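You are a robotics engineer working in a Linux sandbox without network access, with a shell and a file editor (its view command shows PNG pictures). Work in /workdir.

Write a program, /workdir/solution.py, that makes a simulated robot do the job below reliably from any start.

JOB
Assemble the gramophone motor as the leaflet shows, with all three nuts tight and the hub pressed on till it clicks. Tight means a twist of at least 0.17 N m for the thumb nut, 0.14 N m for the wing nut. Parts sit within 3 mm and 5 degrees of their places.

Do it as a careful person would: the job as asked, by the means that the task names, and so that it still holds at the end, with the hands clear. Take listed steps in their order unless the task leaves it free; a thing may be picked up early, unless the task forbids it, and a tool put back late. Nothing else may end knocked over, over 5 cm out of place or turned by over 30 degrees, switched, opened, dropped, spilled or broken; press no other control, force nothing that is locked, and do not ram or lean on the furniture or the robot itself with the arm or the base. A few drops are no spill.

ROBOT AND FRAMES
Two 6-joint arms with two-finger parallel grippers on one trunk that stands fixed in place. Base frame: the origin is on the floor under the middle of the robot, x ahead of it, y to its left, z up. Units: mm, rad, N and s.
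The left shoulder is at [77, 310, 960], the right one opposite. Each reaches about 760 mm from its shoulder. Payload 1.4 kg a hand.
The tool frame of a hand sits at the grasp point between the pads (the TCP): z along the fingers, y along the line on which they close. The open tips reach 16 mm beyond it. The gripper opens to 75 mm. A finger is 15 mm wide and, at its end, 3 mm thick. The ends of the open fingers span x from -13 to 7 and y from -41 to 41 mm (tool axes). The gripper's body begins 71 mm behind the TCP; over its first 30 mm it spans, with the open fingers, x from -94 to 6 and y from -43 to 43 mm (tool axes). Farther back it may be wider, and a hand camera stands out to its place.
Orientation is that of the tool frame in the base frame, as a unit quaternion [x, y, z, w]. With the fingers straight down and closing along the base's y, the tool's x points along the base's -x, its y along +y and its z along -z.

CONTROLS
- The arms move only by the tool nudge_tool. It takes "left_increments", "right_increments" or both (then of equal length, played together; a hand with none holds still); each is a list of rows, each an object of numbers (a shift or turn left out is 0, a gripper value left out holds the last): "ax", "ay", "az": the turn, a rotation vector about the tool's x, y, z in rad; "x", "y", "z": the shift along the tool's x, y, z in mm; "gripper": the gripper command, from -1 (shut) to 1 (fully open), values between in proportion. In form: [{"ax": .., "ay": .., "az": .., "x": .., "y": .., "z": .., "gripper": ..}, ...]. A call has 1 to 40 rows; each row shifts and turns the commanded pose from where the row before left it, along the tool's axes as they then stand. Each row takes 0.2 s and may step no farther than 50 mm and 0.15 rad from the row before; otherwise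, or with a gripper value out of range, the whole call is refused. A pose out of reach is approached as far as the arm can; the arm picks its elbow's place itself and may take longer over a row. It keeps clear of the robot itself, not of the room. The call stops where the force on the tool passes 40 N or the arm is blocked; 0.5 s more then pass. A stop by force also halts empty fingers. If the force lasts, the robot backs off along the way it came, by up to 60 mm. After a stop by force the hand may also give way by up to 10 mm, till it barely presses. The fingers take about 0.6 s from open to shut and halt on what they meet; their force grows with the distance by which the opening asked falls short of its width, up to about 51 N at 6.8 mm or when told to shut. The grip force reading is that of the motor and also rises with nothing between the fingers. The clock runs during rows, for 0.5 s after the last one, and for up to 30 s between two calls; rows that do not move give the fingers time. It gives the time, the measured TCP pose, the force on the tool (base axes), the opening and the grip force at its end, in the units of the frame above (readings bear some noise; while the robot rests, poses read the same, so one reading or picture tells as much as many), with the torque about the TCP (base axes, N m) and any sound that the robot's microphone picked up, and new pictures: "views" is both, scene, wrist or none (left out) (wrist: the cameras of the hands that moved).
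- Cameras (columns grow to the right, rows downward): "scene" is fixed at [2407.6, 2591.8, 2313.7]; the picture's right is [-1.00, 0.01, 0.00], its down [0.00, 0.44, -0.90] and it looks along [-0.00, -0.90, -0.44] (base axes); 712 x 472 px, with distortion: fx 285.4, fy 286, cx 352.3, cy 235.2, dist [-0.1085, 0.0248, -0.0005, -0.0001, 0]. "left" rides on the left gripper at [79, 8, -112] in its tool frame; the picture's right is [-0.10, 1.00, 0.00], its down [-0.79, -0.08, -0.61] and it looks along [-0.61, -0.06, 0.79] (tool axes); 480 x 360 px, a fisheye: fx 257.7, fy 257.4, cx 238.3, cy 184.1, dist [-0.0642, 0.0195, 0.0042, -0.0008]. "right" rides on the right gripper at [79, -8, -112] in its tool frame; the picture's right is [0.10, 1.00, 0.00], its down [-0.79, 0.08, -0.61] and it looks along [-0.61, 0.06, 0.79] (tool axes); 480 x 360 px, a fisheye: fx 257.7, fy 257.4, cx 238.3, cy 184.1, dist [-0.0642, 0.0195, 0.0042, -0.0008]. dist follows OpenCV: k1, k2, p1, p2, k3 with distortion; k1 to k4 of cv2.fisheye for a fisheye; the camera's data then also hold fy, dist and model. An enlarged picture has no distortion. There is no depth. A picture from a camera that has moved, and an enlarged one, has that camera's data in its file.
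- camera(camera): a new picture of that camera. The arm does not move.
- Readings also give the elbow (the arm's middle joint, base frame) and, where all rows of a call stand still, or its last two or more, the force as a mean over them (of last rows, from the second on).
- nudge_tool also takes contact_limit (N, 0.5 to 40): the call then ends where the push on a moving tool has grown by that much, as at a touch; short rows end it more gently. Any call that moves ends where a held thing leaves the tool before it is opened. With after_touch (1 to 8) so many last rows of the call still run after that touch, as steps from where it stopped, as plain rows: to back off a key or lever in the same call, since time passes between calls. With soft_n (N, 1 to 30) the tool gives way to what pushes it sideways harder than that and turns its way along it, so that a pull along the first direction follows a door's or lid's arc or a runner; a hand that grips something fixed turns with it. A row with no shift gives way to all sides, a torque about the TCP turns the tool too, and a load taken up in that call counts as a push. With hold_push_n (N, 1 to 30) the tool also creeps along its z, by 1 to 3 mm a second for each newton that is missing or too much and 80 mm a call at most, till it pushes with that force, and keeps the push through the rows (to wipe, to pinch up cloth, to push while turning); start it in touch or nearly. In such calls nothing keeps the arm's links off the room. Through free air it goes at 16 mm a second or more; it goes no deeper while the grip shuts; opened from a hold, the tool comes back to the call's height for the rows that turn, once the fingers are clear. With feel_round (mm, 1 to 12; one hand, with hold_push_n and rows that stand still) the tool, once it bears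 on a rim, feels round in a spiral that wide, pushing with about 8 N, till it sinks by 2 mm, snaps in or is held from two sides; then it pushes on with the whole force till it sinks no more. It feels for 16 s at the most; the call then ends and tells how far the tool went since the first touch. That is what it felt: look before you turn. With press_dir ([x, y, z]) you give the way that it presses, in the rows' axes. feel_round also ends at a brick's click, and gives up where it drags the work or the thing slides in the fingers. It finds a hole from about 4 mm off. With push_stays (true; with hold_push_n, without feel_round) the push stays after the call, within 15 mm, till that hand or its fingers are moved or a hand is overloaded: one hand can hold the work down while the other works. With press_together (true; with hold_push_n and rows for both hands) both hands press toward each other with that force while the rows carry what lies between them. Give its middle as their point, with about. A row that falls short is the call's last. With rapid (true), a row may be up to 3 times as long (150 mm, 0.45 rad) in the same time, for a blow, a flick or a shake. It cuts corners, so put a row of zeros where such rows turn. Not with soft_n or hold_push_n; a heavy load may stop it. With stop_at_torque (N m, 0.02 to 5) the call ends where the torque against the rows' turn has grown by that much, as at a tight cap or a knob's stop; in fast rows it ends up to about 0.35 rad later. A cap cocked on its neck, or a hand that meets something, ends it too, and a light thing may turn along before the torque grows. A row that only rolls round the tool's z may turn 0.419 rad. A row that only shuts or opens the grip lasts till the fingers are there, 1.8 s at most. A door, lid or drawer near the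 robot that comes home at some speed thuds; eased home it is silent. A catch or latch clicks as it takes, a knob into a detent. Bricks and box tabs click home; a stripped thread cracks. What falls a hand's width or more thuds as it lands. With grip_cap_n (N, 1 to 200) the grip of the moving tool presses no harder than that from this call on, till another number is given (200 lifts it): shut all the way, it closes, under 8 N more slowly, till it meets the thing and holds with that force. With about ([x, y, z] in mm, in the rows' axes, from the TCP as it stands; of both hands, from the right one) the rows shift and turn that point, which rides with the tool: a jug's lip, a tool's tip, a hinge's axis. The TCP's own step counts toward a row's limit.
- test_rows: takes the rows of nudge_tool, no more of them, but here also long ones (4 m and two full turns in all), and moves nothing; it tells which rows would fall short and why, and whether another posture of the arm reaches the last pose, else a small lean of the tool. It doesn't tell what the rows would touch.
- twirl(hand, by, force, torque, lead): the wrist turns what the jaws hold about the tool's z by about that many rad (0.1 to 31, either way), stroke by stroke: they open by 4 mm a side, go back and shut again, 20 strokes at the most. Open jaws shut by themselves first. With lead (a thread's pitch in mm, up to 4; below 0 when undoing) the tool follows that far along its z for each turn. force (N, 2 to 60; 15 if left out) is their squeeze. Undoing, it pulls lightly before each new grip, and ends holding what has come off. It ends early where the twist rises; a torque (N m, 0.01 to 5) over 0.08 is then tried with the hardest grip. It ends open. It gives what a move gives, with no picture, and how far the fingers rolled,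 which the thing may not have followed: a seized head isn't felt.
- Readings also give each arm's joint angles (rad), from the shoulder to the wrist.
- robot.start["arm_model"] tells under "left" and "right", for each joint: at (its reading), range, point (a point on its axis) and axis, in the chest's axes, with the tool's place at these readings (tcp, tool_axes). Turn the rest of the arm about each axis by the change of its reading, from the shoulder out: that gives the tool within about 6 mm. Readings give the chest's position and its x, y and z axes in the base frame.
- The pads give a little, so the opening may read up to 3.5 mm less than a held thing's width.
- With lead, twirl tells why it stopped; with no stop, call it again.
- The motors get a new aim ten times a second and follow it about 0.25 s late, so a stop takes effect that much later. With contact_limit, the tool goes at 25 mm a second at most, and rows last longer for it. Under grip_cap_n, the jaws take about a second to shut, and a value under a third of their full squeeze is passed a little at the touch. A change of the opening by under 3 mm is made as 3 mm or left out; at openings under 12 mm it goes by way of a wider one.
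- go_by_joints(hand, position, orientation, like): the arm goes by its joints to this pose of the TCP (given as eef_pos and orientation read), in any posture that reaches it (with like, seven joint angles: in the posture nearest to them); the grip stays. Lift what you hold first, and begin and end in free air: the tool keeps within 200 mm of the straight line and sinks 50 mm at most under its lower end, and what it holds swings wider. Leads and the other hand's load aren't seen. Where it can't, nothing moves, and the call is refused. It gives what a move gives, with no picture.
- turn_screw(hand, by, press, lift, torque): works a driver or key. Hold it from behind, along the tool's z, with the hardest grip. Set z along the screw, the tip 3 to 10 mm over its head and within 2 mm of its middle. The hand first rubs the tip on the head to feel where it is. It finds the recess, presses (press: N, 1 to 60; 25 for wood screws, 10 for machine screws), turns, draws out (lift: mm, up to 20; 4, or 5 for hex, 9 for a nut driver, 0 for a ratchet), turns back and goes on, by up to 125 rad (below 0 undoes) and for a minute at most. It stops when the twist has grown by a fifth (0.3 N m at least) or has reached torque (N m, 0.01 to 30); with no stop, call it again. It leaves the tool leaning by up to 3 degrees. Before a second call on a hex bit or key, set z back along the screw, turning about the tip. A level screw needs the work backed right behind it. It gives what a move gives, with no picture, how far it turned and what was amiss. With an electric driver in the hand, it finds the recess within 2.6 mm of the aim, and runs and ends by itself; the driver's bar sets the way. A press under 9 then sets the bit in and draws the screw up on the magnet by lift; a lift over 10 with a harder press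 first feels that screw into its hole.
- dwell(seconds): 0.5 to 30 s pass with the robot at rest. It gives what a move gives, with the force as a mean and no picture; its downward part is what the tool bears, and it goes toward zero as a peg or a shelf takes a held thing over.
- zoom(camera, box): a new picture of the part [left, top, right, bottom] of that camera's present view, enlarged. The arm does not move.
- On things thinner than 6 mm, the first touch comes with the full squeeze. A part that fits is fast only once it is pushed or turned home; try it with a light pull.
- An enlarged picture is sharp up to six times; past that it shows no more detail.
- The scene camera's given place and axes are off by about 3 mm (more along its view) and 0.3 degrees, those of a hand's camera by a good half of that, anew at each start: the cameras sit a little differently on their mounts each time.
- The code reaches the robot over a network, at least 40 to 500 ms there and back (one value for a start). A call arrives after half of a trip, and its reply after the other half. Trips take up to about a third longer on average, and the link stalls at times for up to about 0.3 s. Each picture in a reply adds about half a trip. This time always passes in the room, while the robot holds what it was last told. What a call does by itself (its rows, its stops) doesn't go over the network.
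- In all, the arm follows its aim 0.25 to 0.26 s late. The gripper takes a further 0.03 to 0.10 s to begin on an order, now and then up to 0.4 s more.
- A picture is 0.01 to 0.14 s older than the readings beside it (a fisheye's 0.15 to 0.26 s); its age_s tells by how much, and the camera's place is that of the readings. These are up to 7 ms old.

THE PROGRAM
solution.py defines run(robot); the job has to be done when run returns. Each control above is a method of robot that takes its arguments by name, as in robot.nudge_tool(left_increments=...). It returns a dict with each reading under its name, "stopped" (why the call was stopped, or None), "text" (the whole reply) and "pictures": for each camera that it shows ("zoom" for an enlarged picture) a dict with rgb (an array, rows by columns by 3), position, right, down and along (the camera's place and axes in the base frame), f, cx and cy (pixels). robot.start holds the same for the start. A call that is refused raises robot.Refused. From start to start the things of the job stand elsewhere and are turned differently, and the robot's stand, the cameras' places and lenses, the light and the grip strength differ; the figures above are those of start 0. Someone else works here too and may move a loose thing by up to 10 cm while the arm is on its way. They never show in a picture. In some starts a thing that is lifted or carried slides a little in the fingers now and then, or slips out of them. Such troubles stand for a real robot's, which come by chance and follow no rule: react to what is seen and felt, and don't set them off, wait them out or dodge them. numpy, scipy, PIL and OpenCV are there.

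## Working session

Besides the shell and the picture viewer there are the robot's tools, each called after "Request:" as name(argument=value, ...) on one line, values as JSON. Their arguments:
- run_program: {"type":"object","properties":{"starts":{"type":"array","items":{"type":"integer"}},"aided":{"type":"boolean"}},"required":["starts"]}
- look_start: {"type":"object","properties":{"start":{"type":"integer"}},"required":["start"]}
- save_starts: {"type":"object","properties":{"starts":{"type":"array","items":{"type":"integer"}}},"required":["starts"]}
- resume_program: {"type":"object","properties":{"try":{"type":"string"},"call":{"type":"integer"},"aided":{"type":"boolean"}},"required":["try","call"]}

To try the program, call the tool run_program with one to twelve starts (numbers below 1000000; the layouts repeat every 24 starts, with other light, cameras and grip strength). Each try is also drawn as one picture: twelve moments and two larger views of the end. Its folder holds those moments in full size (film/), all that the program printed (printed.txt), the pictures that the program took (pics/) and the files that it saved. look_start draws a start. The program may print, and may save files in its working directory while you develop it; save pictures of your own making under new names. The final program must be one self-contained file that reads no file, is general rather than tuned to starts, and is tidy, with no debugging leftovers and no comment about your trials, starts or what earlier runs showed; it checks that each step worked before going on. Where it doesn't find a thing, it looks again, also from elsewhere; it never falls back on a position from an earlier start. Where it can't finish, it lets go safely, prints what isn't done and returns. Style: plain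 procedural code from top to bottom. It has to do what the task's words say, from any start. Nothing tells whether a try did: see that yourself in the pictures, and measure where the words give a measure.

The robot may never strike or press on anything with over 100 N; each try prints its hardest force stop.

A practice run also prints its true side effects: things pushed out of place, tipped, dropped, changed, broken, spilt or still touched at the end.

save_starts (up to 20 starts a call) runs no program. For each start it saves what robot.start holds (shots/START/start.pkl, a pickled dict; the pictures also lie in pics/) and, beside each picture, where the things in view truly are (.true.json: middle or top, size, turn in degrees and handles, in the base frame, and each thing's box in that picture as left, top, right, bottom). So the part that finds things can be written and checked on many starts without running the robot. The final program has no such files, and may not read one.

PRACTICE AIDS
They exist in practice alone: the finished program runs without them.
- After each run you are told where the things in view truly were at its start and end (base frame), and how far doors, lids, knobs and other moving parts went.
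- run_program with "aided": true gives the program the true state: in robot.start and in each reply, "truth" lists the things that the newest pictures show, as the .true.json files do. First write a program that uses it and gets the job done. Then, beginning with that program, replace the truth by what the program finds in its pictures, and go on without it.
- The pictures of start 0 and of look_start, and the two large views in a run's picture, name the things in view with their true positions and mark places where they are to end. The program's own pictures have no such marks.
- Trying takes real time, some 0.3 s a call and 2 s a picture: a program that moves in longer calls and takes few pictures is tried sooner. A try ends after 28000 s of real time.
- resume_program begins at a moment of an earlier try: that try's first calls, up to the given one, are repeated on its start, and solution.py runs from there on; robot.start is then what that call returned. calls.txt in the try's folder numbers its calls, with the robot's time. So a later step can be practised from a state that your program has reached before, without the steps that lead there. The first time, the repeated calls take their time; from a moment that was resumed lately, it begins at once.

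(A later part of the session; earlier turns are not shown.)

Request:
run_program(starts=[181,192,193,194,195,196,197,198], aided=true)

```text
start 181: the program ran to its end; ended at 1271 s after 633 calls; force stops 0; side effects: none; picture: runs/055_start181/film.png
truly, at the start (base frame, mm): spring barrel middle [572.0, 185.0, 768.0], turned 44.0 degrees; second wheel middle [570.0, -220.0, 788.0], turned -90.0 degrees; turntable spindle middle [570.0, -370.0, 805.0], turned -90.0 degrees; governor middle [570.0, -300.0, 789.0], turned -90.0 degrees; speed brake middle [497.0, -360.0, 790.0], turned -90.0 degrees; pillar middle [490.0, -235.0, 791.0], turned -90.0 degrees; pillar middle [490.0, -295.0, 791.0], turned -90.0 degrees; motor bridge middle [475.0, 233.0, 771.0], turned -90.0 degrees; pawl middle [378.0, -245.0, 757.0], turned -55.0 degrees; ratchet wheel middle [601.0, 26.0, 756.0], turned 115.0 degrees; thumb nut middle [412.0, 253.0, 759.0], turned -28.0 degrees; thumb nut middle [431.0, -284.0, 759.0], turned -73.0 degrees; wing nut middle [353.0, 182.0, 760.0], turned 145.0 degrees; turntable hub middle [645.0, 306.0, 756.0], turned -58.0 degrees; bridge rest middle [475.0, 233.0, 757.0], turned -90.0 degrees; peg board middle [530.0, -295.0, 767.0], turned -90.0 degrees
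truly, at the end (base frame, mm): spring barrel middle [465.0, 15.0, 786.0], turned -10.0 degrees; second wheel middle [465.0, -30.0, 798.0], turned -34.0 degrees; turntable spindle middle [465.0, -66.0, 813.0], turned -47.0 degrees; governor middle [465.0, -94.0, 799.0], turned -15.0 degrees; speed brake middle [437.0, -94.0, 798.0], turned -90.0 degrees; pillar middle [465.0, 65.0, 799.0], turned -36.0 degrees; pillar middle [465.0, -136.0, 799.0], turned -172.0 degrees; motor bridge middle [465.0, -35.0, 839.0], turned -90.0 degrees; pawl middle [469.0, -11.0, 843.0], turned -89.0 degrees; ratchet wheel middle [465.0, 15.0, 842.0], turned 100.0 degrees; thumb nut middle [465.0, 65.0, 845.0], turned -62.0 degrees; thumb nut middle [465.0, -135.0, 845.0], turned -111.0 degrees; wing nut middle [465.0, 15.0, 857.0], turned 56.0 degrees; turntable hub middle [465.0, -66.0, 861.0], turned -107.0 degrees; bridge rest middle [475.0, 233.0, 757.0], turned -90.0 degrees; peg board middle [529.0, -295.0, 767.0], turned -90.0 degrees
56.0 tilt 0
[606 t=1217 r=2757/2514] checkpoint wing nut
Done: wing nut
[606 t=1217 r=2757/2514] PLAN hub left cost 2.2 leans 35 35 from [182.3  341.69   3.84] w48 to SEAT
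[607 t=1222 r=2760/2516]   travel left miss [-1.7  1.7  1.2  0.1 -0.2  0.3] gap 67.8 
[608 t=1222 r=2762/2517]   ov190 identify left ['hub'] [182.3  341.69   3.84] -> True (hub merit 0.61 score 0.68 [182.4 342.    4.6] head 2 tilt 0 TRUE [180. 341.   4.] d [-2. -1. -1.] yaw -58.0 tilt 0)
[610 t=1226 r=2765/2520]   ov191 refit left hub score 0.68/804 moved [-1.1  1.2  0.3 -0.3  0.1  0.1] [181.3 343.2   4.8] head 3 tilt 0 TRUE [180. 341.   4.] d [-1. -2. -1.] yaw -58.0 tilt 0
[611 t=1228 r=2766/2521]     steer drop 0.0 miss [ 0.6  0.4 -0.8 -0.1 -0.1  0.2] z 14.0 slack 2.0 Fz 1.2
[612 t=1230 r=2768/2523]   took hub True gap 46.7 grip force 54.5
[614 t=1237 r=2775/2531]   travel left miss [ 2.2 -2.1  3.9 -0.3 -0.4 -0. ] gap 46.7 weight 0.8
[615 t=1237 r=2777/2532]   ov192 held hub True score 0.66 moved [-0.1 -0.2 -0.   0.  -0.1 -0. ] gap 46.7 [ -2.4 -29.1 131.4] head -45 tilt 0 TRUE [ -1. -28. 131.] d [ 1.  1. -0.] yaw -106.0 tilt 1
[616 t=1237 r=2779/2534]   ov193 bed_offset left score 0.60/960 moved [-1.3 -0.6  1.3 -0.1 -0.1 -0.1] 
[617 t=1240 r=2781/2536]     steer drop 0.0 miss [-0.3 -0.4 -2.7 -0.1 -0.1 -0. ] z 144.4 slack -0.5 Fz -1.1
[618 t=1240 r=2782/2537]   ov194 bed_offset left score 0.61/976 moved [-0.1 -0.4 -0.3  0.   0.  -0. ] 
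[619 t=1242 r=2784/2539]     steer drop 6.0 miss [-0.1  0.4  4.4  0.1  0.4  0.3] z 140.1 slack 1.1 Fz -1.8
[620 t=1244 r=2786/2540]     steer drop 5.2 miss [0.6 1.1 3.2 0.3 0.  0.3] z 136.9 slack 3.2 Fz -0.6
[621 t=1245 r=2787/2542]     steer drop 2.0 miss [ 0.7  0.7  2.8  0.1 -0.   0.1] z 134.1 slack 2.4 Fz -1.8
[622 t=1246 r=2788/2543]     steer drop 0.3 miss [ 0.2 -0.4  0.1  0.   0.  -0.1] z 134.0 slack 2.6 Fz -0.4
[623 t=1249 r=2795/2549]     steer drop 5.6 miss [ 0.8 -1.4 10.8 -0.5 -0.3 -0. ] z 123.3 slack 6.1 Fz -0.3
[623 t=1249 r=2795/2549]   touch_down True goal [ -4.95 -28.24 120.42]
[624 t=1251 r=2804/2559]   lowered, height -0.0
[627 t=1256 r=2837/2591] HEARD snap
[627 t=1258 r=2837/2591]   pressed True [-0.4  0.4 15.4]
[631 t=1264 r=2857/2611]   ov195 bed_offset left score 0.61/1014 moved [-0.   1.1  0.8  0.1 -0.1  0.2] 
[632 t=1264 r=2858/2612]   ov196 HEIGHT hub -1.6 score 0.72 [  0.7 -31.7 108.4] head -45 tilt 0 TRUE [  0. -31. 109.] d [-1.  1.  1.] yaw -107.0 tilt 0
[632 t=1264 r=2858/2612] checkpoint hub
Done: hub
The motor is assembled.

start 192: the program ran to its end; ended at 1068 s after 679 calls; force stops 0; side effects: none; picture: runs/055_start192/film.png
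truly, at the start (base frame, mm): spring barrel middle [570.0, 165.0, 768.0], turned -90.0 degrees; second wheel middle [570.0, -220.0, 788.0], turned -90.0 degrees; turntable spindle middle [570.0, -370.0, 805.0], turned -90.0 degrees; governor middle [570.0, -300.0, 789.0], turned -90.0 degrees; speed brake middle [497.0, -360.0, 790.0], turned -90.0 degrees; pillar middle [490.0, -235.0, 791.0], turned -90.0 degrees; pillar middle [490.0, -295.0, 791.0], turned -90.0 degrees; motor bridge middle [475.0, 233.0, 771.0], turned -90.0 degrees; pawl middle [348.0, 209.0, 757.0], turned 122.0 degrees; ratchet wheel middle [692.0, 223.0, 744.0], turned -110.0 degrees; thumb nut middle [395.0, 201.0, 759.0], turned 89.0 degrees; thumb nut middle [331.0, -186.0, 759.0], turned 10.0 degrees; wing nut middle [340.0, 34.0, 760.0], turned -109.0 degrees; turntable hub middle [622.0, 67.0, 768.0], turned 104.0 degrees; bridge rest middle [475.0, 233.0, 757.0], turned -90.0 degrees; peg board middle [530.0, -295.0, 767.0], turned -90.0 degrees
truly, at the end (base frame, mm): spring barrel middle [465.0, 15.0, 786.0], turned -136.0 degrees; second wheel middle [465.0, -30.0, 798.0], turned -3.0 degrees; turntable spindle middle [465.0, -66.0, 813.0], turned -44.0 degrees; governor middle [465.0, -95.0, 799.0], turned -31.0 degrees; speed brake middle [436.0, -94.0, 798.0], turned -90.0 degrees; pillar middle [465.0, 65.0, 799.0], turned -85.0 degrees; pillar middle [465.0, -135.0, 799.0], turned -150.0 degrees; motor bridge middle [465.0, -36.0, 839.0], turned -90.0 degrees; pawl middle [469.0, -12.0, 843.0], turned -90.0 degrees; ratchet wheel middle [465.0, 15.0, 842.0], turned -162.0 degrees; thumb nut middle [465.0, 65.0, 845.0], turned 66.0 degrees; thumb nut middle [465.0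, -135.0, 845.0], turned -6.0 degrees; wing nut middle [465.0, 15.0, 857.0], turned 135.0 degrees; turntable hub middle [465.0, -66.0, 861.0], turned 89.0 degrees; bridge rest middle [475.0, 233.0, 757.0], turned -90.0 degrees; peg board middle [530.0, -295.0, 767.0], turned -90.0 degrees
ffset left score 0.58/1015 moved [-0.7 -2.3  0.4  0.1 -0.6  0.2] 
[653 t=1028 r=2245/1937]   ov210 HEIGHT wing nut 1.1 score 0.60 [  0.4  50.6 105.6] head 45 tilt 0 TRUE [  0.  50. 105.] d [-0. -1. -1.] yaw 135.0 tilt 0
[653 t=1028 r=2245/1937] checkpoint wing nut
Done: wing nut
[653 t=1028 r=2246/1937] PLAN hub left cost 2.2 leans 36 35 from [159.43 101.57  15.91] w48 to SEAT
[654 t=1032 r=2248/1939]   travel left miss [ 1.4  1.1  1.2 -0.5 -0.3  0.2] gap 67.7 
[655 t=1032 r=2249/1939]   ov211 identify left ['hub'] [159.43 101.57  15.91] -> True (hub merit 0.58 score 0.58 [158.8 102.2  16.5] head -23 tilt 0 TRUE [157. 102.  16.] d [-2. -0. -0.] yaw 104.0 tilt 0)
[657 t=1034 r=2252/1941]   ov212 refit left hub score 0.60/845 moved [-1.7 -2.   0.3  0.1 -0.2  0. ] [157.1 100.3  16.8] head -30 tilt 0 TRUE [157. 102.  16.] d [-0.  2. -1.] yaw 104.0 tilt 0
[658 t=1035 r=2252/1942]     steer drop 0.0 miss [ 0.3 -1.9 -1.8  0.2 -0.1  0.2] z 26.9 slack 3.3 Fz 1.2
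[659 t=1036 r=2253/1943]     steer drop 0.0 miss [-0.8 -0.8 -1.   0.2  0.1  0.3] z 26.2 slack 4.0 Fz -0.7
[660 t=1038 r=2257/1947]   took hub True gap 46.6 grip force 51.0
[662 t=1042 r=2263/1953]   travel left miss [ 0.6 -3.1  6.1 -0.6 -0.5  0.3] gap 46.6 weight 1.1
[663 t=1042 r=2264/1954]   ov213 held hub True score 0.55 moved [-0.6  0.1 -0.3  0.3  0.  -0.2] gap 46.6 [ -0.6 -27.9 130.3] head -45 tilt 1 TRUE [  0. -27. 129.] d [ 1.  1. -1.] yaw 89.0 tilt 1
[664 t=1042 r=2266/1955]   ov214 bed_offset left score 0.47/1304 moved [-1.5 -0.3  1.8 -0.1 -0.4  0.2] 
[665 t=1044 r=2267/1956]     steer drop 0.0 miss [-0.5 -0.4 -0.3 -0.1  0.   0.1] z 141.8 slack -3.7 Fz -1.7
[666 t=1044 r=2268/1957]   ov215 bed_offset left score 0.47/1339 moved [-0.2 -0.3  0.1  0.  -0.  -0. ] 
[667 t=1046 r=2269/1958]     steer drop 6.0 miss [-0.5  0.1  4.1  0.3  0.3  0.2] z 137.4 slack -1.9 Fz 0.0
[668 t=1048 r=2276/1965]     steer drop 8.8 miss [ 1.2 -0.3  9.5 -0.   0.2 -0.2] z 127.9 slack 7.2 Fz 0.3
[668 t=1048 r=2276/1965]   touch_down True goal [ -5.39 -28.32 120.61]
[669 t=1050 r=2283/1972]   lowered, height -0.5
[673 t=1055 r=2318/2007] HEARD snap
[673 t=1057 r=2318/2007]   pressed True [-0.5  0.3 18.9]
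[677 t=1063 r=2341/2030]   ov216 bed_offset left score 0.46/1068 moved [-0.7  1.2  1.3 -0.2 -0.5  0.2] 
[678 t=1063 r=2342/2031]   ov217 HEIGHT hub -1.6 score 0.64 [  1.3 -32.  108.4] head -45 tilt 0 TRUE [  0. -31. 109.] d [-1.  1.  1.] yaw 89.0 tilt 0
[678 t=1063 r=2342/2031] checkpoint hub
Done: hub
The motor is assembled.

start 193: the program ran to its end; ended at 1295 s after 842 calls; force stops 0; side effects: none; picture: runs/055_start193/film.png
truly, at the start (base frame, mm): spring barrel middle [664.0, 239.0, 756.0], turned 113.0 degrees; second wheel middle [570.0, -220.0, 788.0], turned -90.0 degrees; turntable spindle middle [570.0, -370.0, 805.0], turned -90.0 degrees; governor middle [570.0, -300.0, 789.0], turned -90.0 degrees; speed brake middle [497.0, -360.0, 790.0], turned -90.0 degrees; pillar middle [490.0, -235.0, 791.0], turned -90.0 degrees; pillar middle [490.0, -295.0, 791.0], turned -90.0 degrees; motor bridge middle [475.0, 233.0, 771.0], turned -90.0 degrees; pawl middle [361.0, 141.0, 757.0], turned 121.0 degrees; ratchet wheel middle [558.0, 176.0, 756.0], turned 27.0 degrees; thumb nut middle [344.0, -198.0, 759.0], turned -60.0 degrees; thumb nut middle [367.0, 208.0, 759.0], turned -106.0 degrees; wing nut middle [314.0, -77.0, 750.0], turned -179.0 degrees; turntable hub middle [615.0, 6.0, 768.0], turned -164.0 degrees; bridge rest middle [475.0, 233.0, 757.0], turned -90.0 degrees; peg board middle [530.0, -295.0, 767.0], turned -90.0 degrees
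truly, at the end (base frame, mm): spring barrel middle [465.0, 15.0, 786.0], turned 40.0 degrees; second wheel middle [465.0, -30.0, 798.0], turned -33.0 degrees; turntable spindle middle [465.0, -66.0, 813.0], turned 119.0 degrees; governor middle [465.0, -94.0, 799.0], turned -15.0 degrees; speed brake middle [436.0, -94.0, 798.0], turned -90.0 degrees; pillar middle [465.0, 65.0, 799.0], turned -35.0 degrees; pillar middle [465.0, -136.0, 799.0], turned -176.0 degrees; motor bridge middle [465.0, -34.0, 839.0], turned -90.0 degrees; pawl middle [469.0, -10.0, 843.0], turned -89.0 degrees; ratchet wheel middle [465.0, 15.0, 842.0], turned 22.0 degrees; thumb nut middle [474.0, -167.0, 763.0], turned -3.0 degrees; thumb nut middle [465.0, 65.0, 845.0], turned -129.0 degrees; wing nut middle [465.0, 15.0, 857.0], turned 122.0 degrees; turntable hub middle [465.0, -66.0, 861.0], turned -164.0 degrees; bridge rest middle [474.0, 233.0, 757.0], turned -90.0 degrees; peg board middle [530.0, -295.0, 767.0], turned -90.0 degrees
oint found_hub
[814 t=1250 r=2710/2335] PLAN hub left cost 2.7 leans 40 40 from [148.02  46.43  16.4 ] w48 to SEAT
[816 t=1258 r=2715/2340]   travel left miss [ 2.2 -0.7 -2.5 -0.3  0.  -0.2] gap 67.9 
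[817 t=1258 r=2718/2341]   ov280 identify left ['hub'] [148.02  46.43  16.4 ] -> True (hub merit 0.46 score 0.58 [148.3  39.6  16.7] head 130 tilt 0 TRUE [146.  43.  16.] d [-2.  3. -1.] yaw -164.0 tilt 0)
[819 t=1262 r=2721/2343]   ov281 refit left hub score 0.69/832 moved [-2.7  1.   0.9 -0.1  0.1  0. ] [145.6  40.6  17.6] head -45 tilt 0 TRUE [146.  43.  16.] d [ 0.  2. -2.] yaw -164.0 tilt 0
[820 t=1264 r=2722/2344]     steer drop 0.0 miss [-0.8 -0.6 -1.2  0.1  0.1 -0.1] z 26.7 slack 2.4 Fz 1.4
[821 t=1265 r=2726/2349]   took hub True gap 46.6 grip force 55.1
[823 t=1270 r=2733/2356]   travel left miss [ 1.9 -1.2  5.  -0.7 -0.9 -0.1] gap 46.6 weight 1.6
[824 t=1270 r=2734/2356]   ov282 held hub True score 0.66 moved [-0.1  0.  -0.  -0.1  0.2  0.1] gap 46.6 [ -2.3 -29.6 130.9] head -45 tilt 1 TRUE [ -2. -28. 130.] d [ 0.  2. -1.] yaw -165.0 tilt 2
[825 t=1270 r=2736/2357]   ov283 bed_offset left score 0.52/1314 moved [-1.2 -0.2  1.9 -0.1 -0.  -0. ] 
[826 t=1271 r=2737/2359]     steer drop 0.0 miss [-0.4  0.3 -0.4  0.1 -0.  -0.1] z 142.5 slack -3.0 Fz -1.7
[827 t=1271 r=2738/2359]   ov284 bed_offset left score 0.52/1301 moved [-0.5 -0.6 -0.   0.1 -0.  -0.1] 
[828 t=1272 r=2739/2361]     steer drop 6.0 miss [-0.9 -1.2  4.7  0.2  0.1 -0.3] z 138.0 slack -1.5 Fz -0.3
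[829 t=1273 r=2740/2362]     steer drop 2.5 miss [-0.7 -0.3  0.1  0.4  0.1  0.1] z 137.9 slack 0.9 Fz -1.2
[830 t=1274 r=2741/2363]     steer drop 2.4 miss [0.1 1.2 0.9 0.3 0.2 0.1] z 137.0 slack 2.4 Fz -0.2
[831 t=1275 r=2742/2364]     steer drop 1.5 miss [ 0.2  0.6  1.3 -0.   0.2 -0. ] z 135.7 slack 2.5 Fz -0.6
[832 t=1277 r=2749/2371]     steer drop 6.7 miss [ 0.1 -0.9 11.  -0.5  0.1 -0.2] z 124.7 slack 7.8 Fz -0.4
[832 t=1277 r=2749/2371]   touch_down True goal [ -5.43 -28.08 121.04]
[833 t=1279 r=2757/2379]   lowered, height -0.4
[836 t=1283 r=2783/2404] HEARD snap
[836 t=1285 r=2783/2404]   pressed True [-1.5  1.4 15. ]
[840 t=1290 r=2801/2422]   ov285 bed_offset left score 0.52/1037 moved [-1.5 -0.9  1.  -0.1  0.  -0.2] 
[841 t=1290 r=2803/2423]   ov286 HEIGHT hub -1.3 score 0.70 [  0.5 -31.7 108.7] head -45 tilt 0 TRUE [  0. -31. 109.] d [-1.  1.  0.] yaw -164.0 tilt 0
[841 t=1290 r=2803/2423] checkpoint hub
[841 t=1290 r=2803/2423] RESULT hub ok 34 calls
Done: hub
The motor is assembled.

start 194: the program ran to its end; ended at 1308 s after 814 calls; force stops 0; side effects: none; picture: runs/055_start194/film.png
truly, at the start (base frame, mm): spring barrel middle [623.0, 223.0, 768.0], turned 45.0 degrees; turntable spindle middle [570.0, -420.0, 805.0], turned -90.0 degrees; governor middle [570.0, -350.0, 789.0], turned -90.0 degrees; speed brake middle [497.0, -410.0, 790.0], turned -90.0 degrees; pillar middle [490.0, -285.0, 791.0], turned -90.0 degrees; pillar middle [490.0, -345.0, 791.0], turned -90.0 degrees; motor bridge middle [475.0, 183.0, 771.0], turned -90.0 degrees; pawl middle [341.0, -14.0, 757.0], turned 74.0 degrees; ratchet wheel middle [593.0, 44.0, 756.0], turned -95.0 degrees; thumb nut middle [411.0, -416.0, 759.0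], turned -180.0 degrees; thumb nut middle [411.0, -297.0, 759.0], turned -51.0 degrees; wing nut middle [391.0, 87.0, 760.0], turned -32.0 degrees; turntable hub middle [594.0, -62.0, 768.0], turned -126.0 degrees; motor bed middle [465.0, -85.0, 804.0], turned -90.0 degrees; bridge rest middle [475.0, 183.0, 757.0], turned -90.0 degrees; repair board middle [475.0, -85.0, 746.0], turned -90.0 degrees
truly, at the end (base frame, mm): spring barrel middle [464.0, -35.0, 786.0], turned -53.0 degrees; second wheel middle [464.0, -80.0, 798.0], turned -15.0 degrees; turntable spindle middle [465.0, -116.0, 813.0], turned -45.0 degrees; governor middle [464.0, -144.0, 799.0], turned -15.0 degrees; speed brake middle [436.0, -144.0, 798.0], turned -90.0 degrees; pillar middle [465.0, 15.0, 799.0], turned -15.0 degrees; pillar middle [465.0, -186.0, 799.0], turned -163.0 degrees; motor bridge middle [465.0, -85.0, 839.0], turned -90.0 degrees; pawl middle [421.0, -55.0, 773.0], turned -43.0 degrees; ratchet wheel middle [465.0, -35.0, 842.0], turned -78.0 degrees; thumb nut middle [465.0, -185.0, 845.0], turned -157.0 degrees; thumb nut middle [465.0, 15.0, 845.0], turned -27.0 degrees; wing nut middle [465.0, -35.0, 857.0], turned -165.0 degrees; turntable hub middle [465.0, -116.0, 861.0], turned -72.0 degrees; peg board middle [529.0, -345.0, 767.0], turned -90.0 degrees; bridge rest middle [475.0, 183.0, 757.0], turned -90.0 degrees
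[-1.  1.  0.] yaw -162.0 tilt 24)
[788 t=1271 r=2657/2262]   travel right miss [ 0.9  0.1  2.6  0.2 -0.4 -0.3] gap 75.1 
[789 t=1271 r=2659/2262]   ov280 identify right ['hub'] [ -4.9  -35.66 115.7 ] -> True (hub merit 0.48 score 0.53 [ -2.1 -35.8 113.7] head -9 tilt 28 TRUE [ -6. -35. 116.] d [-4.  1.  2.] yaw -162.0 tilt 24)
[789 t=1271 r=2659/2262] PLAN hub right cost 1.2 leans 18 -10 from [ -2.14 -35.79 113.73] w48 to SEAT
[790 t=1275 r=2662/2265]   travel right miss [-1.6  1.8  3.4  0.2 -0.2  0.4] gap 68.0 
[791 t=1275 r=2664/2265]   ov281 identify right ['hub'] [ -2.14 -35.79 113.73] -> True (hub merit 0.47 score 0.52 [ -6.2 -33.4 115.8] head 30 tilt 27 TRUE [ -6. -35. 116.] d [ 0. -2.  0.] yaw -162.0 tilt 24)
[793 t=1278 r=2666/2268]   ov282 refit right hub score 0.54/853 moved [-0.6 -1.7  1.1 -1.6  1.4 -2.9] [ -6.8 -35.2 116.8] head 32 tilt 25 TRUE [ -6. -35. 116.] d [ 1.  0. -1.] yaw -162.0 tilt 24
[794 t=1280 r=2667/2269]     steer drop 0.0 miss [ 0.3 -0.   0.4 -0.7  0.  -0.2] z 126.0 slack 1.8 Fz 0.4
[795 t=1281 r=2672/2274]   took hub True gap 46.6 grip force 56.9
[797 t=1286 r=2680/2281]   travel right miss [-0.1 -0.2 -2.2 -0.4  0.   0.5] gap 46.6 weight 1.1
[798 t=1286 r=2681/2282]   ov283 held hub True score 0.57 moved [-0.2  0.5 -0.2  0.1  0.1  0. ] gap 46.6 [ -0.2 -30.9 138.6] head 120 tilt 0 TRUE [  0. -31. 137.] d [ 0. -0. -2.] yaw -73.0 tilt 2
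[799 t=1286 r=2682/2283]   ov284 bed_offset right score 0.71/585 moved [ 0.3 -0.2  2.  -0.4 -0.3  0.1] 
[800 t=1288 r=2684/2285]     steer drop 0.0 miss [ 0.8  0.8  0.6 -0.2 -0.1  0.1] z 141.9 slack 0.1 Fz -0.6
[801 t=1288 r=2684/2285]   ov285 bed_offset right score 0.72/589 moved [-1.1 -0.7 -1.4 -0.1  0.1  0.2] 
[802 t=1290 r=2686/2286]     steer drop 6.0 miss [ 0.3  0.6  6.  -0.3 -0.2  0.3] z 135.7 slack -0.1 Fz 0.3
[803 t=1291 r=2690/2291]     steer drop 7.6 miss [ 1.6 -0.7 10.4 -0.1 -0.4 -0.1] z 125.3 slack 2.5 Fz -0.2
[803 t=1291 r=2690/2291]   touch_down True goal [ -1.06 -30.49 120.06]
[804 t=1293 r=2695/2296]   lowered, height 1.2
[808 t=1297 r=2718/2319] HEARD snap
[808 t=1298 r=2718/2319]   pressed True [ 1.9  1.1 23.2]
[812 t=1303 r=2733/2333]   ov286 bed_offset right score 0.70/733 moved [ 0.2 -0.2  2.2 -0.4 -0.1  0. ] 
[813 t=1303 r=2734/2334]   ov287 HEIGHT hub -2.1 score 0.79 [ -0.8 -31.  107.9] head 120 tilt 0 TRUE [  0. -31. 109.] d [1. 0. 1.] yaw -72.0 tilt 0
[813 t=1303 r=2734/2334] checkpoint hub
[813 t=1303 r=2734/2334] RESULT hub ok 39 calls
Done: hub
The motor is assembled.

start 195: the program ran to its end; ended at 1488 s after 848 calls; force stops 0; side effects: none; picture: runs/055_start195/film.png
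truly, at the start (base frame, mm): spring barrel middle [570.0, 165.0, 768.0], turned -90.0 degrees; second wheel middle [570.0, -220.0, 788.0], turned -90.0 degrees; turntable spindle middle [570.0, -370.0, 805.0], turned -90.0 degrees; governor middle [570.0, -300.0, 789.0], turned -90.0 degrees; speed brake middle [497.0, -360.0, 790.0], turned -90.0 degrees; pillar middle [490.0, -235.0, 791.0], turned -90.0 degrees; pillar middle [490.0, -295.0, 791.0], turned -90.0 degrees; motor bridge middle [475.0, 233.0, 771.0], turned -90.0 degrees; pawl middle [438.0, -280.0, 757.0], turned 161.0 degrees; ratchet wheel middle [700.0, 216.0, 744.0], turned 127.0 degrees; thumb nut middle [413.0, 145.0, 759.0], turned -148.0 degrees; thumb nut middle [337.0, 160.0, 759.0], turned 165.0 degrees; wing nut middle [396.0, 262.0, 760.0], turned -128.0 degrees; turntable hub middle [555.0, 301.0, 768.0], turned -33.0 degrees; peg board middle [530.0, -295.0, 767.0], turned -90.0 degrees; bridge rest middle [475.0, 233.0, 757.0], turned -90.0 degrees
truly, at the end (base frame, mm): spring barrel middle [465.0, 15.0, 786.0], turned -137.0 degrees; second wheel middle [465.0, -30.0, 798.0], turned -86.0 degrees; turntable spindle middle [466.0, -66.0, 813.0], turned -46.0 degrees; governor middle [465.0, -94.0, 799.0], turned -15.0 degrees; speed brake middle [437.0, -94.0, 798.0], turned -90.0 degrees; pillar middle [466.0, 65.0, 799.0], turned 110.0 degrees; pillar middle [466.0, -135.0, 799.0], turned -166.0 degrees; motor bridge middle [466.0, -35.0, 839.0], turned -90.0 degrees; pawl middle [387.0, -18.0, 757.0], turned -90.0 degrees; ratchet wheel middle [465.0, 15.0, 842.0], turned 68.0 degrees; thumb nut middle [465.0, -135.0, 845.0], turned 159.0 degrees; thumb nut middle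 [466.0, 65.0, 845.0], turned 141.0 degrees; wing nut middle [466.0, 15.0, 857.0], turned 135.0 degrees; turntable hub middle [466.0, -66.0, 861.0], turned -87.0 degrees; bridge rest middle [475.0, 233.0, 757.0], turned -90.0 degrees; peg board middle [529.0, -295.0, 767.0], turned -90.0 degrees
.0 tilt 0
[820 t=1448 r=2834/2365] checkpoint wing nut
Done: wing nut
[820 t=1448 r=2835/2365] PLAN hub left cost 1.7 leans 30 30 from [ 90.45 337.8   16.15] w48 to SEAT
[821 t=1452 r=2837/2367]   travel left miss [-2.5 -1.7  1.1  0.  -0.3 -0.1] gap 67.6 
[822 t=1452 r=2838/2368]   ov248 identify left ['hub'] [ 90.45 337.8   16.15] -> True (hub merit 0.69 score 0.69 [ 90.7 338.6  16.5] head 0 tilt 0 TRUE [ 89. 336.  16.] d [-2. -3. -0.] yaw -33.0 tilt 0)
[824 t=1454 r=2840/2370]   ov249 refit left hub score 0.70/894 moved [-0.3 -0.4 -1.5 -0.3  0.2  0. ] [ 90.3 338.2  15. ] head 9 tilt 0 TRUE [ 89. 336.  16.] d [-1. -2.  1.] yaw -33.0 tilt 0
[825 t=1455 r=2841/2371]     steer drop 0.0 miss [ 0.7  0.7 -1.5 -0.2 -0.   0.1] z 25.4 slack 1.9 Fz 0.6
[826 t=1456 r=2841/2371]     steer drop 0.0 miss [-0.  -0.3 -1.   0.3 -0.   0.1] z 24.8 slack 2.6 Fz 0.1
[827 t=1458 r=2845/2375]   took hub True gap 46.8 grip force 60.1
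[829 t=1463 r=2852/2382]   travel left miss [ 0.3  1.  -2.4  0.2  0.2  0. ] gap 46.6 weight 0.7
[830 t=1463 r=2853/2382]   ov250 held hub True score 0.66 moved [-0.1 -0.  -0.5  0.  -0.1 -0. ] gap 46.6 [ -0.2 -32.  138.7] head -45 tilt 0 TRUE [ -1. -30. 138.] d [-1.  2. -1.] yaw -87.0 tilt 0
[831 t=1463 r=2854/2383]   ov251 bed_offset left score 0.58/934 moved [-0.9 -0.7  1.4 -0.1 -0.2 -0.1] 
[832 t=1465 r=2856/2385]     steer drop 0.0 miss [ 0.7 -1.7  1.5 -0.1 -0.1 -0.2] z 140.4 slack -1.2 Fz -1.1
[833 t=1465 r=2856/2385]   ov252 bed_offset left score 0.56/929 moved [-0.2 -0.1  0.2 -0.  -0.  -0. ] 
[834 t=1466 r=2858/2387]     steer drop 4.6 miss [-0.8 -0.4  0.2 -0.1  0.2 -0.3] z 140.0 slack 2.9 Fz 0.2
[835 t=1467 r=2859/2388]     steer drop 4.3 miss [ 1.1 -0.7  7.4  0.1 -0.2  0.1] z 132.6 slack -0.1 Fz -1.4
[836 t=1468 r=2860/2388]     steer drop 0.3 miss [ 0.7  0.1  0.6 -0.  -0.   0.1] z 132.0 slack -0.3 Fz -1.8
[837 t=1470 r=2864/2393]     steer drop 3.0 miss [-0.1 -1.1  7.9 -0.5 -0.3  0.1] z 124.1 slack 2.9 Fz -2.2
[837 t=1470 r=2864/2393]   touch_down True goal [ -3.46 -29.39 121.13]
[838 t=1471 r=2870/2399]   lowered, height -1.1
[842 t=1476 r=2898/2427] HEARD snap
[842 t=1478 r=2898/2427]   pressed True [-0.5  0.4 20. ]
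[846 t=1483 r=2914/2442]   ov253 bed_offset left score 0.56/991 moved [ 0.1  0.6  0.8 -0.2 -0.2 -0. ] 
[847 t=1483 r=2915/2443]   ov254 HEIGHT hub -1.4 score 0.69 [  1.5 -31.6 108.6] head -45 tilt 1 TRUE [  0. -31. 109.] d [-1.  1.  0.] yaw -87.0 tilt 0
[847 t=1483 r=2915/2443] checkpoint hub
Done: hub
The motor is assembled.

start 196: the program ran to its end; ended at 335 s after 237 calls; force stops 0; side effects: none; picture: runs/055_start196/film.png
truly, at the start (base frame, mm): spring barrel middle [651.0, 140.0, 763.0], turned -109.0 degrees; second wheel middle [570.0, -320.0, 788.0], turned -90.0 degrees; turntable spindle middle [570.0, -470.0, 805.0], turned -90.0 degrees; governor middle [570.0, -400.0, 789.0], turned -90.0 degrees; speed brake middle [497.0, -460.0, 790.0], turned -90.0 degrees; pillar middle [490.0, -335.0, 791.0], turned -90.0 degrees; pillar middle [490.0, -395.0, 791.0], turned -90.0 degrees; motor bridge middle [475.0, 133.0, 771.0], turned -90.0 degrees; pawl middle [341.0, -98.0, 757.0], turned -80.0 degrees; ratchet wheel middle [542.0, 34.0, 756.0], turned 171.0 degrees; thumb nut middle [422.0, -470.0, 759.0], turned 100.0 degrees; thumb nut middle [398.0, -413.0, 759.0], turned -27.0 degrees; wing nut middle [390.0, 159.0, 760.0], turned 77.0 degrees; turntable hub middle [587.0, -78.0, 768.0], turned 28.0 degrees; bridge rest middle [475.0, 133.0, 757.0], turned -90.0 degrees; motor bed middle [465.0, -135.0, 804.0], turned -90.0 degrees
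truly, at the end (base frame, mm): spring barrel middle [465.0, -85.0, 786.0], turned -103.0 degrees; second wheel middle [570.0, -320.0, 788.0], turned -90.0 degrees; turntable spindle middle [599.0, -468.0, 772.0], turned 173.0 degrees; governor middle [570.0, -400.0, 789.0], turned -90.0 degrees; speed brake middle [497.0, -460.0, 790.0], turned -90.0 degrees; pillar middle [490.0, -335.0, 791.0], turned -90.0 degrees; pillar middle [490.0, -395.0, 791.0], turned -90.0 degrees; motor bridge middle [475.0, 133.0, 771.0], turned -90.0 degrees; pawl middle [341.0, -98.0, 757.0], turned -80.0 degrees; ratchet wheel middle [542.0, 34.0, 756.0], turned 171.0 degrees; thumb nut middle [422.0, -470.0, 759.0], turned 100.0 degrees; thumb nut middle [398.0, -413.0, 759.0], turned -27.0 degrees; wing nut middle [390.0, 161.0, 760.0], turned 77.0 degrees; turntable hub middle [587.0, -78.0, 768.0], turned 28.0 degrees; peg board middle [530.0, -395.0, 767.0], turned -90.0 degrees; motor bed middle [465.0, -135.0, 804.0], turned -90.0 degrees
5 identify right ['spindle'] [ -50. -124.    0.] -> False (spindle merit 0.06 score 0.08 [  -0.3 -137.3   32. ] head -15 tilt 47 TRUE [ 134. -333.   20.] d [ 134. -196.  -12.] yaw 173.0 tilt 113)
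[217 t=314 r=611/371]   travel right miss [-0.8 -3.  -2.1  0.1  0.3 -0. ] gap 74.9 
[218 t=314 r=612/371] ov116 spots [(18, 258), (16, 228), (18, 296), (-4, 164), (56, 124), (136, -158), (34, 162), (-50, 126)]
[219 t=314 r=613/372]   ov117 identify right ['spindle'] [ 18. 258.   0.] -> False 
[220 t=314 r=615/373]   ov118 identify right ['spindle'] [ 18. 296.   0.] -> False 
[221 t=317 r=617/375]   travel right miss [-0.6  0.2  1.7  0.  -0.3  0.2] gap 74.9 
[222 t=317 r=618/376] ov119 spots [(0, -164), (100, -166), (-48, -126), (-50, 118)]
[223 t=317 r=619/376]   ov120 identify right ['spindle'] [   0. -164.    0.] -> False 
[224 t=317 r=621/377]   ov121 identify right ['spindle'] [ -48. -126.    0.] -> False 
[226 t=324 r=625/381]   travel left miss [ 0.2  1.3 -1.1  0.1 -0.   0. ] gap 74.6 
[227 t=324 r=626/382] ov122 spots [(18, 322), (18, 376), (-50, 112), (-2, 390), (18, 208), (-136, 394), (-2, 148)]
[228 t=324 r=628/383]   ov123 identify left ['spindle'] [ 18. 322.   0.] -> False (spindle merit -0.07 score 0.23 [-31.  291.4  37.2] head 118 tilt 47 TRUE [ 134. -333.   20.] d [ 165. -624.  -17.] yaw 173.0 tilt 113)
[229 t=324 r=630/384]   ov124 identify left ['spindle'] [ 18. 376.   0.] -> False 
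[230 t=324 r=632/385]   ov125 identify left ['spindle'] [-50. 112.   0.] -> False (spindle merit -0.32 score 0.37 [-65.4 127.3  37.9] head 3 tilt 31 TRUE [ 134. -333.   20.] d [ 199. -460.  -18.] yaw 173.0 tilt 113)
[231 t=324 r=634/386]   ov126 identify left ['spindle'] [ -2. 390.   0.] -> False 
[232 t=324 r=636/387]   ov127 identify left ['spindle'] [ 18. 208.   0.] -> False (spindle merit -0.79 score 0.33 [-34.7 187.7  41.3] head 7 tilt 20 TRUE [ 134. -333.   20.] d [ 169. -521.  -21.] yaw 173.0 tilt 113)
[233 t=324 r=637/388]   ov128 identify left ['spindle'] [-136.  394.    0.] -> False 
[234 t=324 r=639/389]   ov129 identify left ['spindle'] [ -2. 148.   0.] -> False (spindle merit -0.86 score 0.17 [-28.2 174.4  37.2] head 115 tilt 47 TRUE [ 134. -333.   20.] d [ 162. -507.  -17.] yaw 173.0 tilt 113)
[235 t=333 r=641/391]   travel left miss [ 0.1 -0.8 -1.9 -0.2  0.1  0.1] gap 74.6 
Stopped: Stuck('dev cap on search')
Not done: spindle, second wheel, governor, brake, left pillar, right pillar, bridge, left thumb nut, right thumb nut, pawl, ratchet, wing nut, hub

start 197: the program ran to its end; ended at 1425 s after 914 calls; force stops 0; side effects: none; picture: runs/055_start197/film.png
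truly, at the start (base frame, mm): spring barrel middle [570.0, 115.0, 768.0], turned -90.0 degrees; second wheel middle [570.0, -270.0, 788.0], turned -90.0 degrees; turntable spindle middle [570.0, -420.0, 805.0], turned -90.0 degrees; governor middle [570.0, -350.0, 789.0], turned -90.0 degrees; speed brake middle [497.0, -410.0, 790.0], turned -90.0 degrees; pillar middle [490.0, -285.0, 791.0], turned -90.0 degrees; pillar middle [490.0, -345.0, 791.0], turned -90.0 degrees; motor bridge middle [475.0, 183.0, 771.0], turned -90.0 degrees; pawl middle [311.0, -9.0, 745.0], turned 88.0 degrees; ratchet wheel middle [537.0, 218.0, 756.0], turned 5.0 degrees; thumb nut middle [372.0, 134.0, 759.0], turned 75.0 degrees; thumb nut middle [328.0, -47.0, 759.0], turned 124.0 degrees; wing nut middle [352.0, -225.0, 760.0], turned -26.0 degrees; turntable hub middle [594.0, -11.0, 768.0], turned 95.0 degrees; bridge rest middle [475.0, 183.0, 757.0], turned -90.0 degrees; peg board middle [530.0, -345.0, 767.0], turned -90.0 degrees
truly, at the end (base frame, mm): spring barrel middle [464.0, -35.0, 786.0], turned -131.0 degrees; second wheel middle [465.0, -80.0, 798.0], turned -18.0 degrees; turntable spindle middle [465.0, -116.0, 813.0], turned 5.0 degrees; governor middle [465.0, -144.0, 799.0], turned -11.0 degrees; speed brake middle [436.0, -145.0, 798.0], turned -90.0 degrees; pillar middle [464.0, 15.0, 799.0], turned 55.0 degrees; pillar middle [464.0, -185.0, 799.0], turned -166.0 degrees; motor bridge middle [465.0, -85.0, 839.0], turned -90.0 degrees; pawl middle [468.0, -61.0, 843.0], turned -90.0 degrees; ratchet wheel middle [465.0, -35.0, 842.0], turned -77.0 degrees; thumb nut middle [465.0, 15.0, 845.0], turned 67.0 degrees; thumb nut middle [465.0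, -185.0, 845.0], turned 79.0 degrees; wing nut middle [465.0, -35.0, 857.0], turned -45.0 degrees; turntable hub middle [464.0, -115.0, 861.0], turned -22.0 degrees; peg board middle [529.0, -345.0, 767.0], turned -90.0 degrees; bridge rest middle [475.0, 183.0, 757.0], turned -90.0 degrees
792/2392]   travel left miss [ 1.4 -0.5 -1.   0.2 -0.  -0.3] gap 68.4 
[890 t=1388 r=2794/2392]   ov306 identify left ['hub'] [-84.   336.    18.92] -> True (hub merit 0.75 score 0.75 [-89.9 353.3  15.4] head -77 tilt 1 TRUE [-88. 351.  16.] d [ 2. -2.  1.] yaw 26.0 tilt 0)
[890 t=1388 r=2794/2392]   took hub False gap 68.4 grip force 0.0
[890 t=1388 r=2794/2392] PLAN hub left cost 1.9 leans 30 30 from [-89.92 353.3   15.87] w48 to SEAT
[891 t=1393 r=2797/2395]   travel left miss [ 0.3  0.6  0.5  0.  -0.1  0.3] gap 68.4 
[892 t=1393 r=2798/2395]   ov307 identify left ['hub'] [-89.92 353.3   15.87] -> True (hub merit 0.71 score 0.72 [-87.5 354.5  16.4] head -2 tilt 0 TRUE [-88. 351.  16.] d [-1. -3. -0.] yaw 26.0 tilt 0)
[894 t=1395 r=2800/2398]   ov308 refit left hub score 0.70/879 moved [-1.2 -1.5  0.9  0.6 -0.  -0.2] [-88.7 353.   17.2] head 3 tilt 0 TRUE [-88. 351.  16.] d [ 1. -2. -1.] yaw 26.0 tilt 0
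[895 t=1396 r=2801/2398]     steer drop 0.0 miss [ 1.1 -0.5 -1.   0.3  0.   0. ] z 27.1 slack -0.0 Fz 0.7
[896 t=1398 r=2803/2401]   took hub True gap 46.8 grip force 58.6
[898 t=1403 r=2810/2408]   travel left miss [-0.4 -1.1 -2.1  0.1  0.1 -0.2] gap 46.8 weight 0.6
[899 t=1403 r=2811/2408]   ov309 held hub True score 0.65 moved [ 0.1 -0.2 -0.2 -0.2  0.1  0.1] gap 46.8 [  0.4 -29.8 138.5] head -45 tilt 0 TRUE [  0. -29. 138.] d [-0.  1. -1.] yaw -22.0 tilt 1
[900 t=1403 r=2812/2409]   ov310 bed_offset left score 0.55/975 moved [-1.  -0.1  1.6 -0.4 -0.2  0. ] 
[901 t=1405 r=2814/2411]     steer drop 0.0 miss [-0.3 -0.7 -0.5 -0.6 -0.2 -0.1] z 142.9 slack 1.3 Fz -0.3
[902 t=1405 r=2815/2411]   ov311 bed_offset left score 0.56/974 moved [-0.3 -0.3  0.  -0.1 -0.  -0. ] 
[903 t=1406 r=2817/2413]     steer drop 6.0 miss [ 0.3 -0.1  9.5 -0.1 -0.3  0.2] z 133.4 slack -2.0 Fz -0.3
[904 t=1408 r=2824/2421]     steer drop 4.0 miss [ 0.3 -1.5  8.6 -0.3 -0.3  0. ] z 124.8 slack 2.7 Fz 0.2
[904 t=1408 r=2824/2421]   touch_down True goal [ -4.51 -28.   121.41]
[905 t=1410 r=2831/2428]   lowered, height -0.7
[908 t=1413 r=2857/2453] HEARD snap
[908 t=1415 r=2857/2453]   pressed True [-0.9  0.  15.1]
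[912 t=1420 r=2873/2469]   ov312 bed_offset left score 0.57/1022 moved [-1.9 -0.6  2.  -0.3 -0.3 -0.1] 
[913 t=1420 r=2874/2470]   ov313 HEIGHT hub -1.9 score 0.69 [  1.  -31.  108.1] head -45 tilt 0 TRUE [ -1. -30. 109.] d [-2.  1.  1.] yaw -22.0 tilt 1
[913 t=1420 r=2874/2470] checkpoint hub
[913 t=1420 r=2874/2470] RESULT hub ok 161 calls
Done: hub
The motor is assembled.

start 198: the program ran to its end; ended at 469 s after 302 calls; force stops 0; side effects: none; picture: runs/055_start198/film.png
truly, at the start (base frame, mm): spring barrel middle [574.0, 250.0, 768.0], turned -11.0 degrees; turntable spindle middle [570.0, -320.0, 805.0], turned -90.0 degrees; governor middle [570.0, -250.0, 789.0], turned -90.0 degrees; speed brake middle [497.0, -310.0, 790.0], turned -90.0 degrees; pillar middle [490.0, -185.0, 791.0], turned -90.0 degrees; pillar middle [490.0, -245.0, 791.0], turned -90.0 degrees; motor bridge middle [475.0, 283.0, 771.0], turned -90.0 degrees; pawl middle [311.0, 13.0, 743.0], turned -77.0 degrees; ratchet wheel middle [689.0, 275.0, 744.0], turned 91.0 degrees; thumb nut middle [367.0, -255.0, 759.0], turned 0.0 degrees; thumb nut middle [313.0, 177.0, 750.0], turned 157.0 degrees; wing nut middle [371.0, 99.0, 760.0], turned -80.0 degrees; turntable hub middle [581.0, 164.0, 768.0], turned -78.0 degrees; motor bed middle [465.0, 15.0, 804.0], turned -90.0 degrees; repair board middle [475.0, 15.0, 746.0], turned -90.0 degrees; bridge rest middle [475.0, 283.0, 757.0], turned -90.0 degrees
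truly, at the end (base frame, mm): spring barrel middle [465.0, 65.0, 786.0], turned -164.0 degrees; turntable spindle middle [465.0, -16.0, 813.0], turned -60.0 degrees; speed brake middle [497.0, -310.0, 790.0], turned -90.0 degrees; pillar middle [490.0, -185.0, 791.0], turned -90.0 degrees; motor bridge middle [472.0, 288.0, 771.0], turned -92.0 degrees; pawl middle [311.0, 13.0, 743.0], turned -77.0 degrees; ratchet wheel middle [689.0, 275.0, 744.0], turned 91.0 degrees; thumb nut middle [367.0, -255.0, 759.0], turned 0.0 degrees; thumb nut middle [313.0, 177.0, 750.0], turned 157.0 degrees; wing nut middle [370.0, 101.0, 760.0], turned -80.0 degrees; turntable hub middle [576.0, 162.0, 771.0], turned -87.0 degrees; bridge rest middle [475.0, 283.0, 757.0], turned -90.0 degrees; peg board middle [530.0, -245.0, 767.0], turned -90.0 degrees
 ov142 identify left ['second wheel'] [ -48. -138.    0.] -> False 
[275 t=421 r=811/527]   ov143 identify left ['second wheel'] [  62. -140.    0.] -> False 
[277 t=435 r=816/532]   travel right miss [-1.1 -0.  -2.1 -0.2  0.3  0. ] gap 74.7 
[278 t=435 r=817/533] ov144 spots [(148, -144), (-50, -120), (-48, 124), (-154, -12), (0, -156), (58, -118)]
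[279 t=435 r=819/534]   ov145 identify right ['second wheel'] [ 148. -144.    0.] -> False 
[280 t=435 r=821/535]   ov146 identify right ['second wheel'] [   0. -156.    0.] -> False 
[281 t=440 r=823/537]   travel right miss [ 0.6  0.7 -0.5  0.3 -0.4 -0.1] gap 74.7 
[282 t=440 r=824/537] ov147 spots [(-156, -16), (-4, -142)]
[283 t=440 r=825/538]   ov148 identify right ['second wheel'] [-156.  -16.    0.] -> False 
[284 t=440 r=828/539]   ov149 identify right ['second wheel'] [  -4. -142.    0.] -> False 
[285 t=445 r=830/541]   travel right miss [ 1.3 -0.2 -4.  -0.1  0.3 -0.4] gap 74.7 
[286 t=445 r=831/542] ov150 spots [(148, -84), (182, -84), (116, -130), (152, -120), (56, -108), (214, -232), (144, -156)]
[287 t=445 r=832/543]   ov151 identify right ['second wheel'] [148. -84.   0.] -> False 
[288 t=445 r=834/544]   ov152 identify right ['second wheel'] [182. -84.   0.] -> False 
[289 t=445 r=836/545]   ov153 identify right ['second wheel'] [ 152. -120.    0.] -> False (second wheel merit -2.49 score 0.11 [ 155.  -134.   -66.8] head -2 tilt 11 TRUE [ 121. -149.   23.] d [-34. -15.  90.] yaw -10.0 tilt 75)
[291 t=455 r=841/549]   travel left miss [ 1.2 -0.1 -1.8  0.4  0.2 -0. ] gap 75.0 
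[292 t=455 r=841/550] ov154 spots [(16, 256), (14, 226), (-8, 166), (28, 166), (-48, 120), (-160, 16), (20, 292), (94, 152), (-48, -124), (58, 118)]
[293 t=455 r=843/551]   ov155 identify left ['second wheel'] [ 16. 256.   0.] -> False 
[294 t=455 r=845/552]   ov156 identify left ['second wheel'] [ 14. 226.   0.] -> False 
[295 t=455 r=847/553]   ov157 identify left ['second wheel'] [ -8. 166.   0.] -> False 
[296 t=455 r=849/554]   ov158 identify left ['second wheel'] [-48. 120.   0.] -> False 
[297 t=455 r=852/555]   ov159 identify left ['second wheel'] [-160.   16.    0.] -> False 
[298 t=455 r=854/557]   ov160 identify left ['second wheel'] [ 20. 292.   0.] -> False 
[300 t=467 r=858/560]   travel right miss [-0.7  0.8 -0.4 -0.   0.6  0.2] gap 74.7 
Stopped: Stuck('dev cap on search')
Not done: second wheel, governor, brake, left pillar, right pillar, bridge, left thumb nut, right thumb nut, pawl, ratchet, wing nut, hub
```

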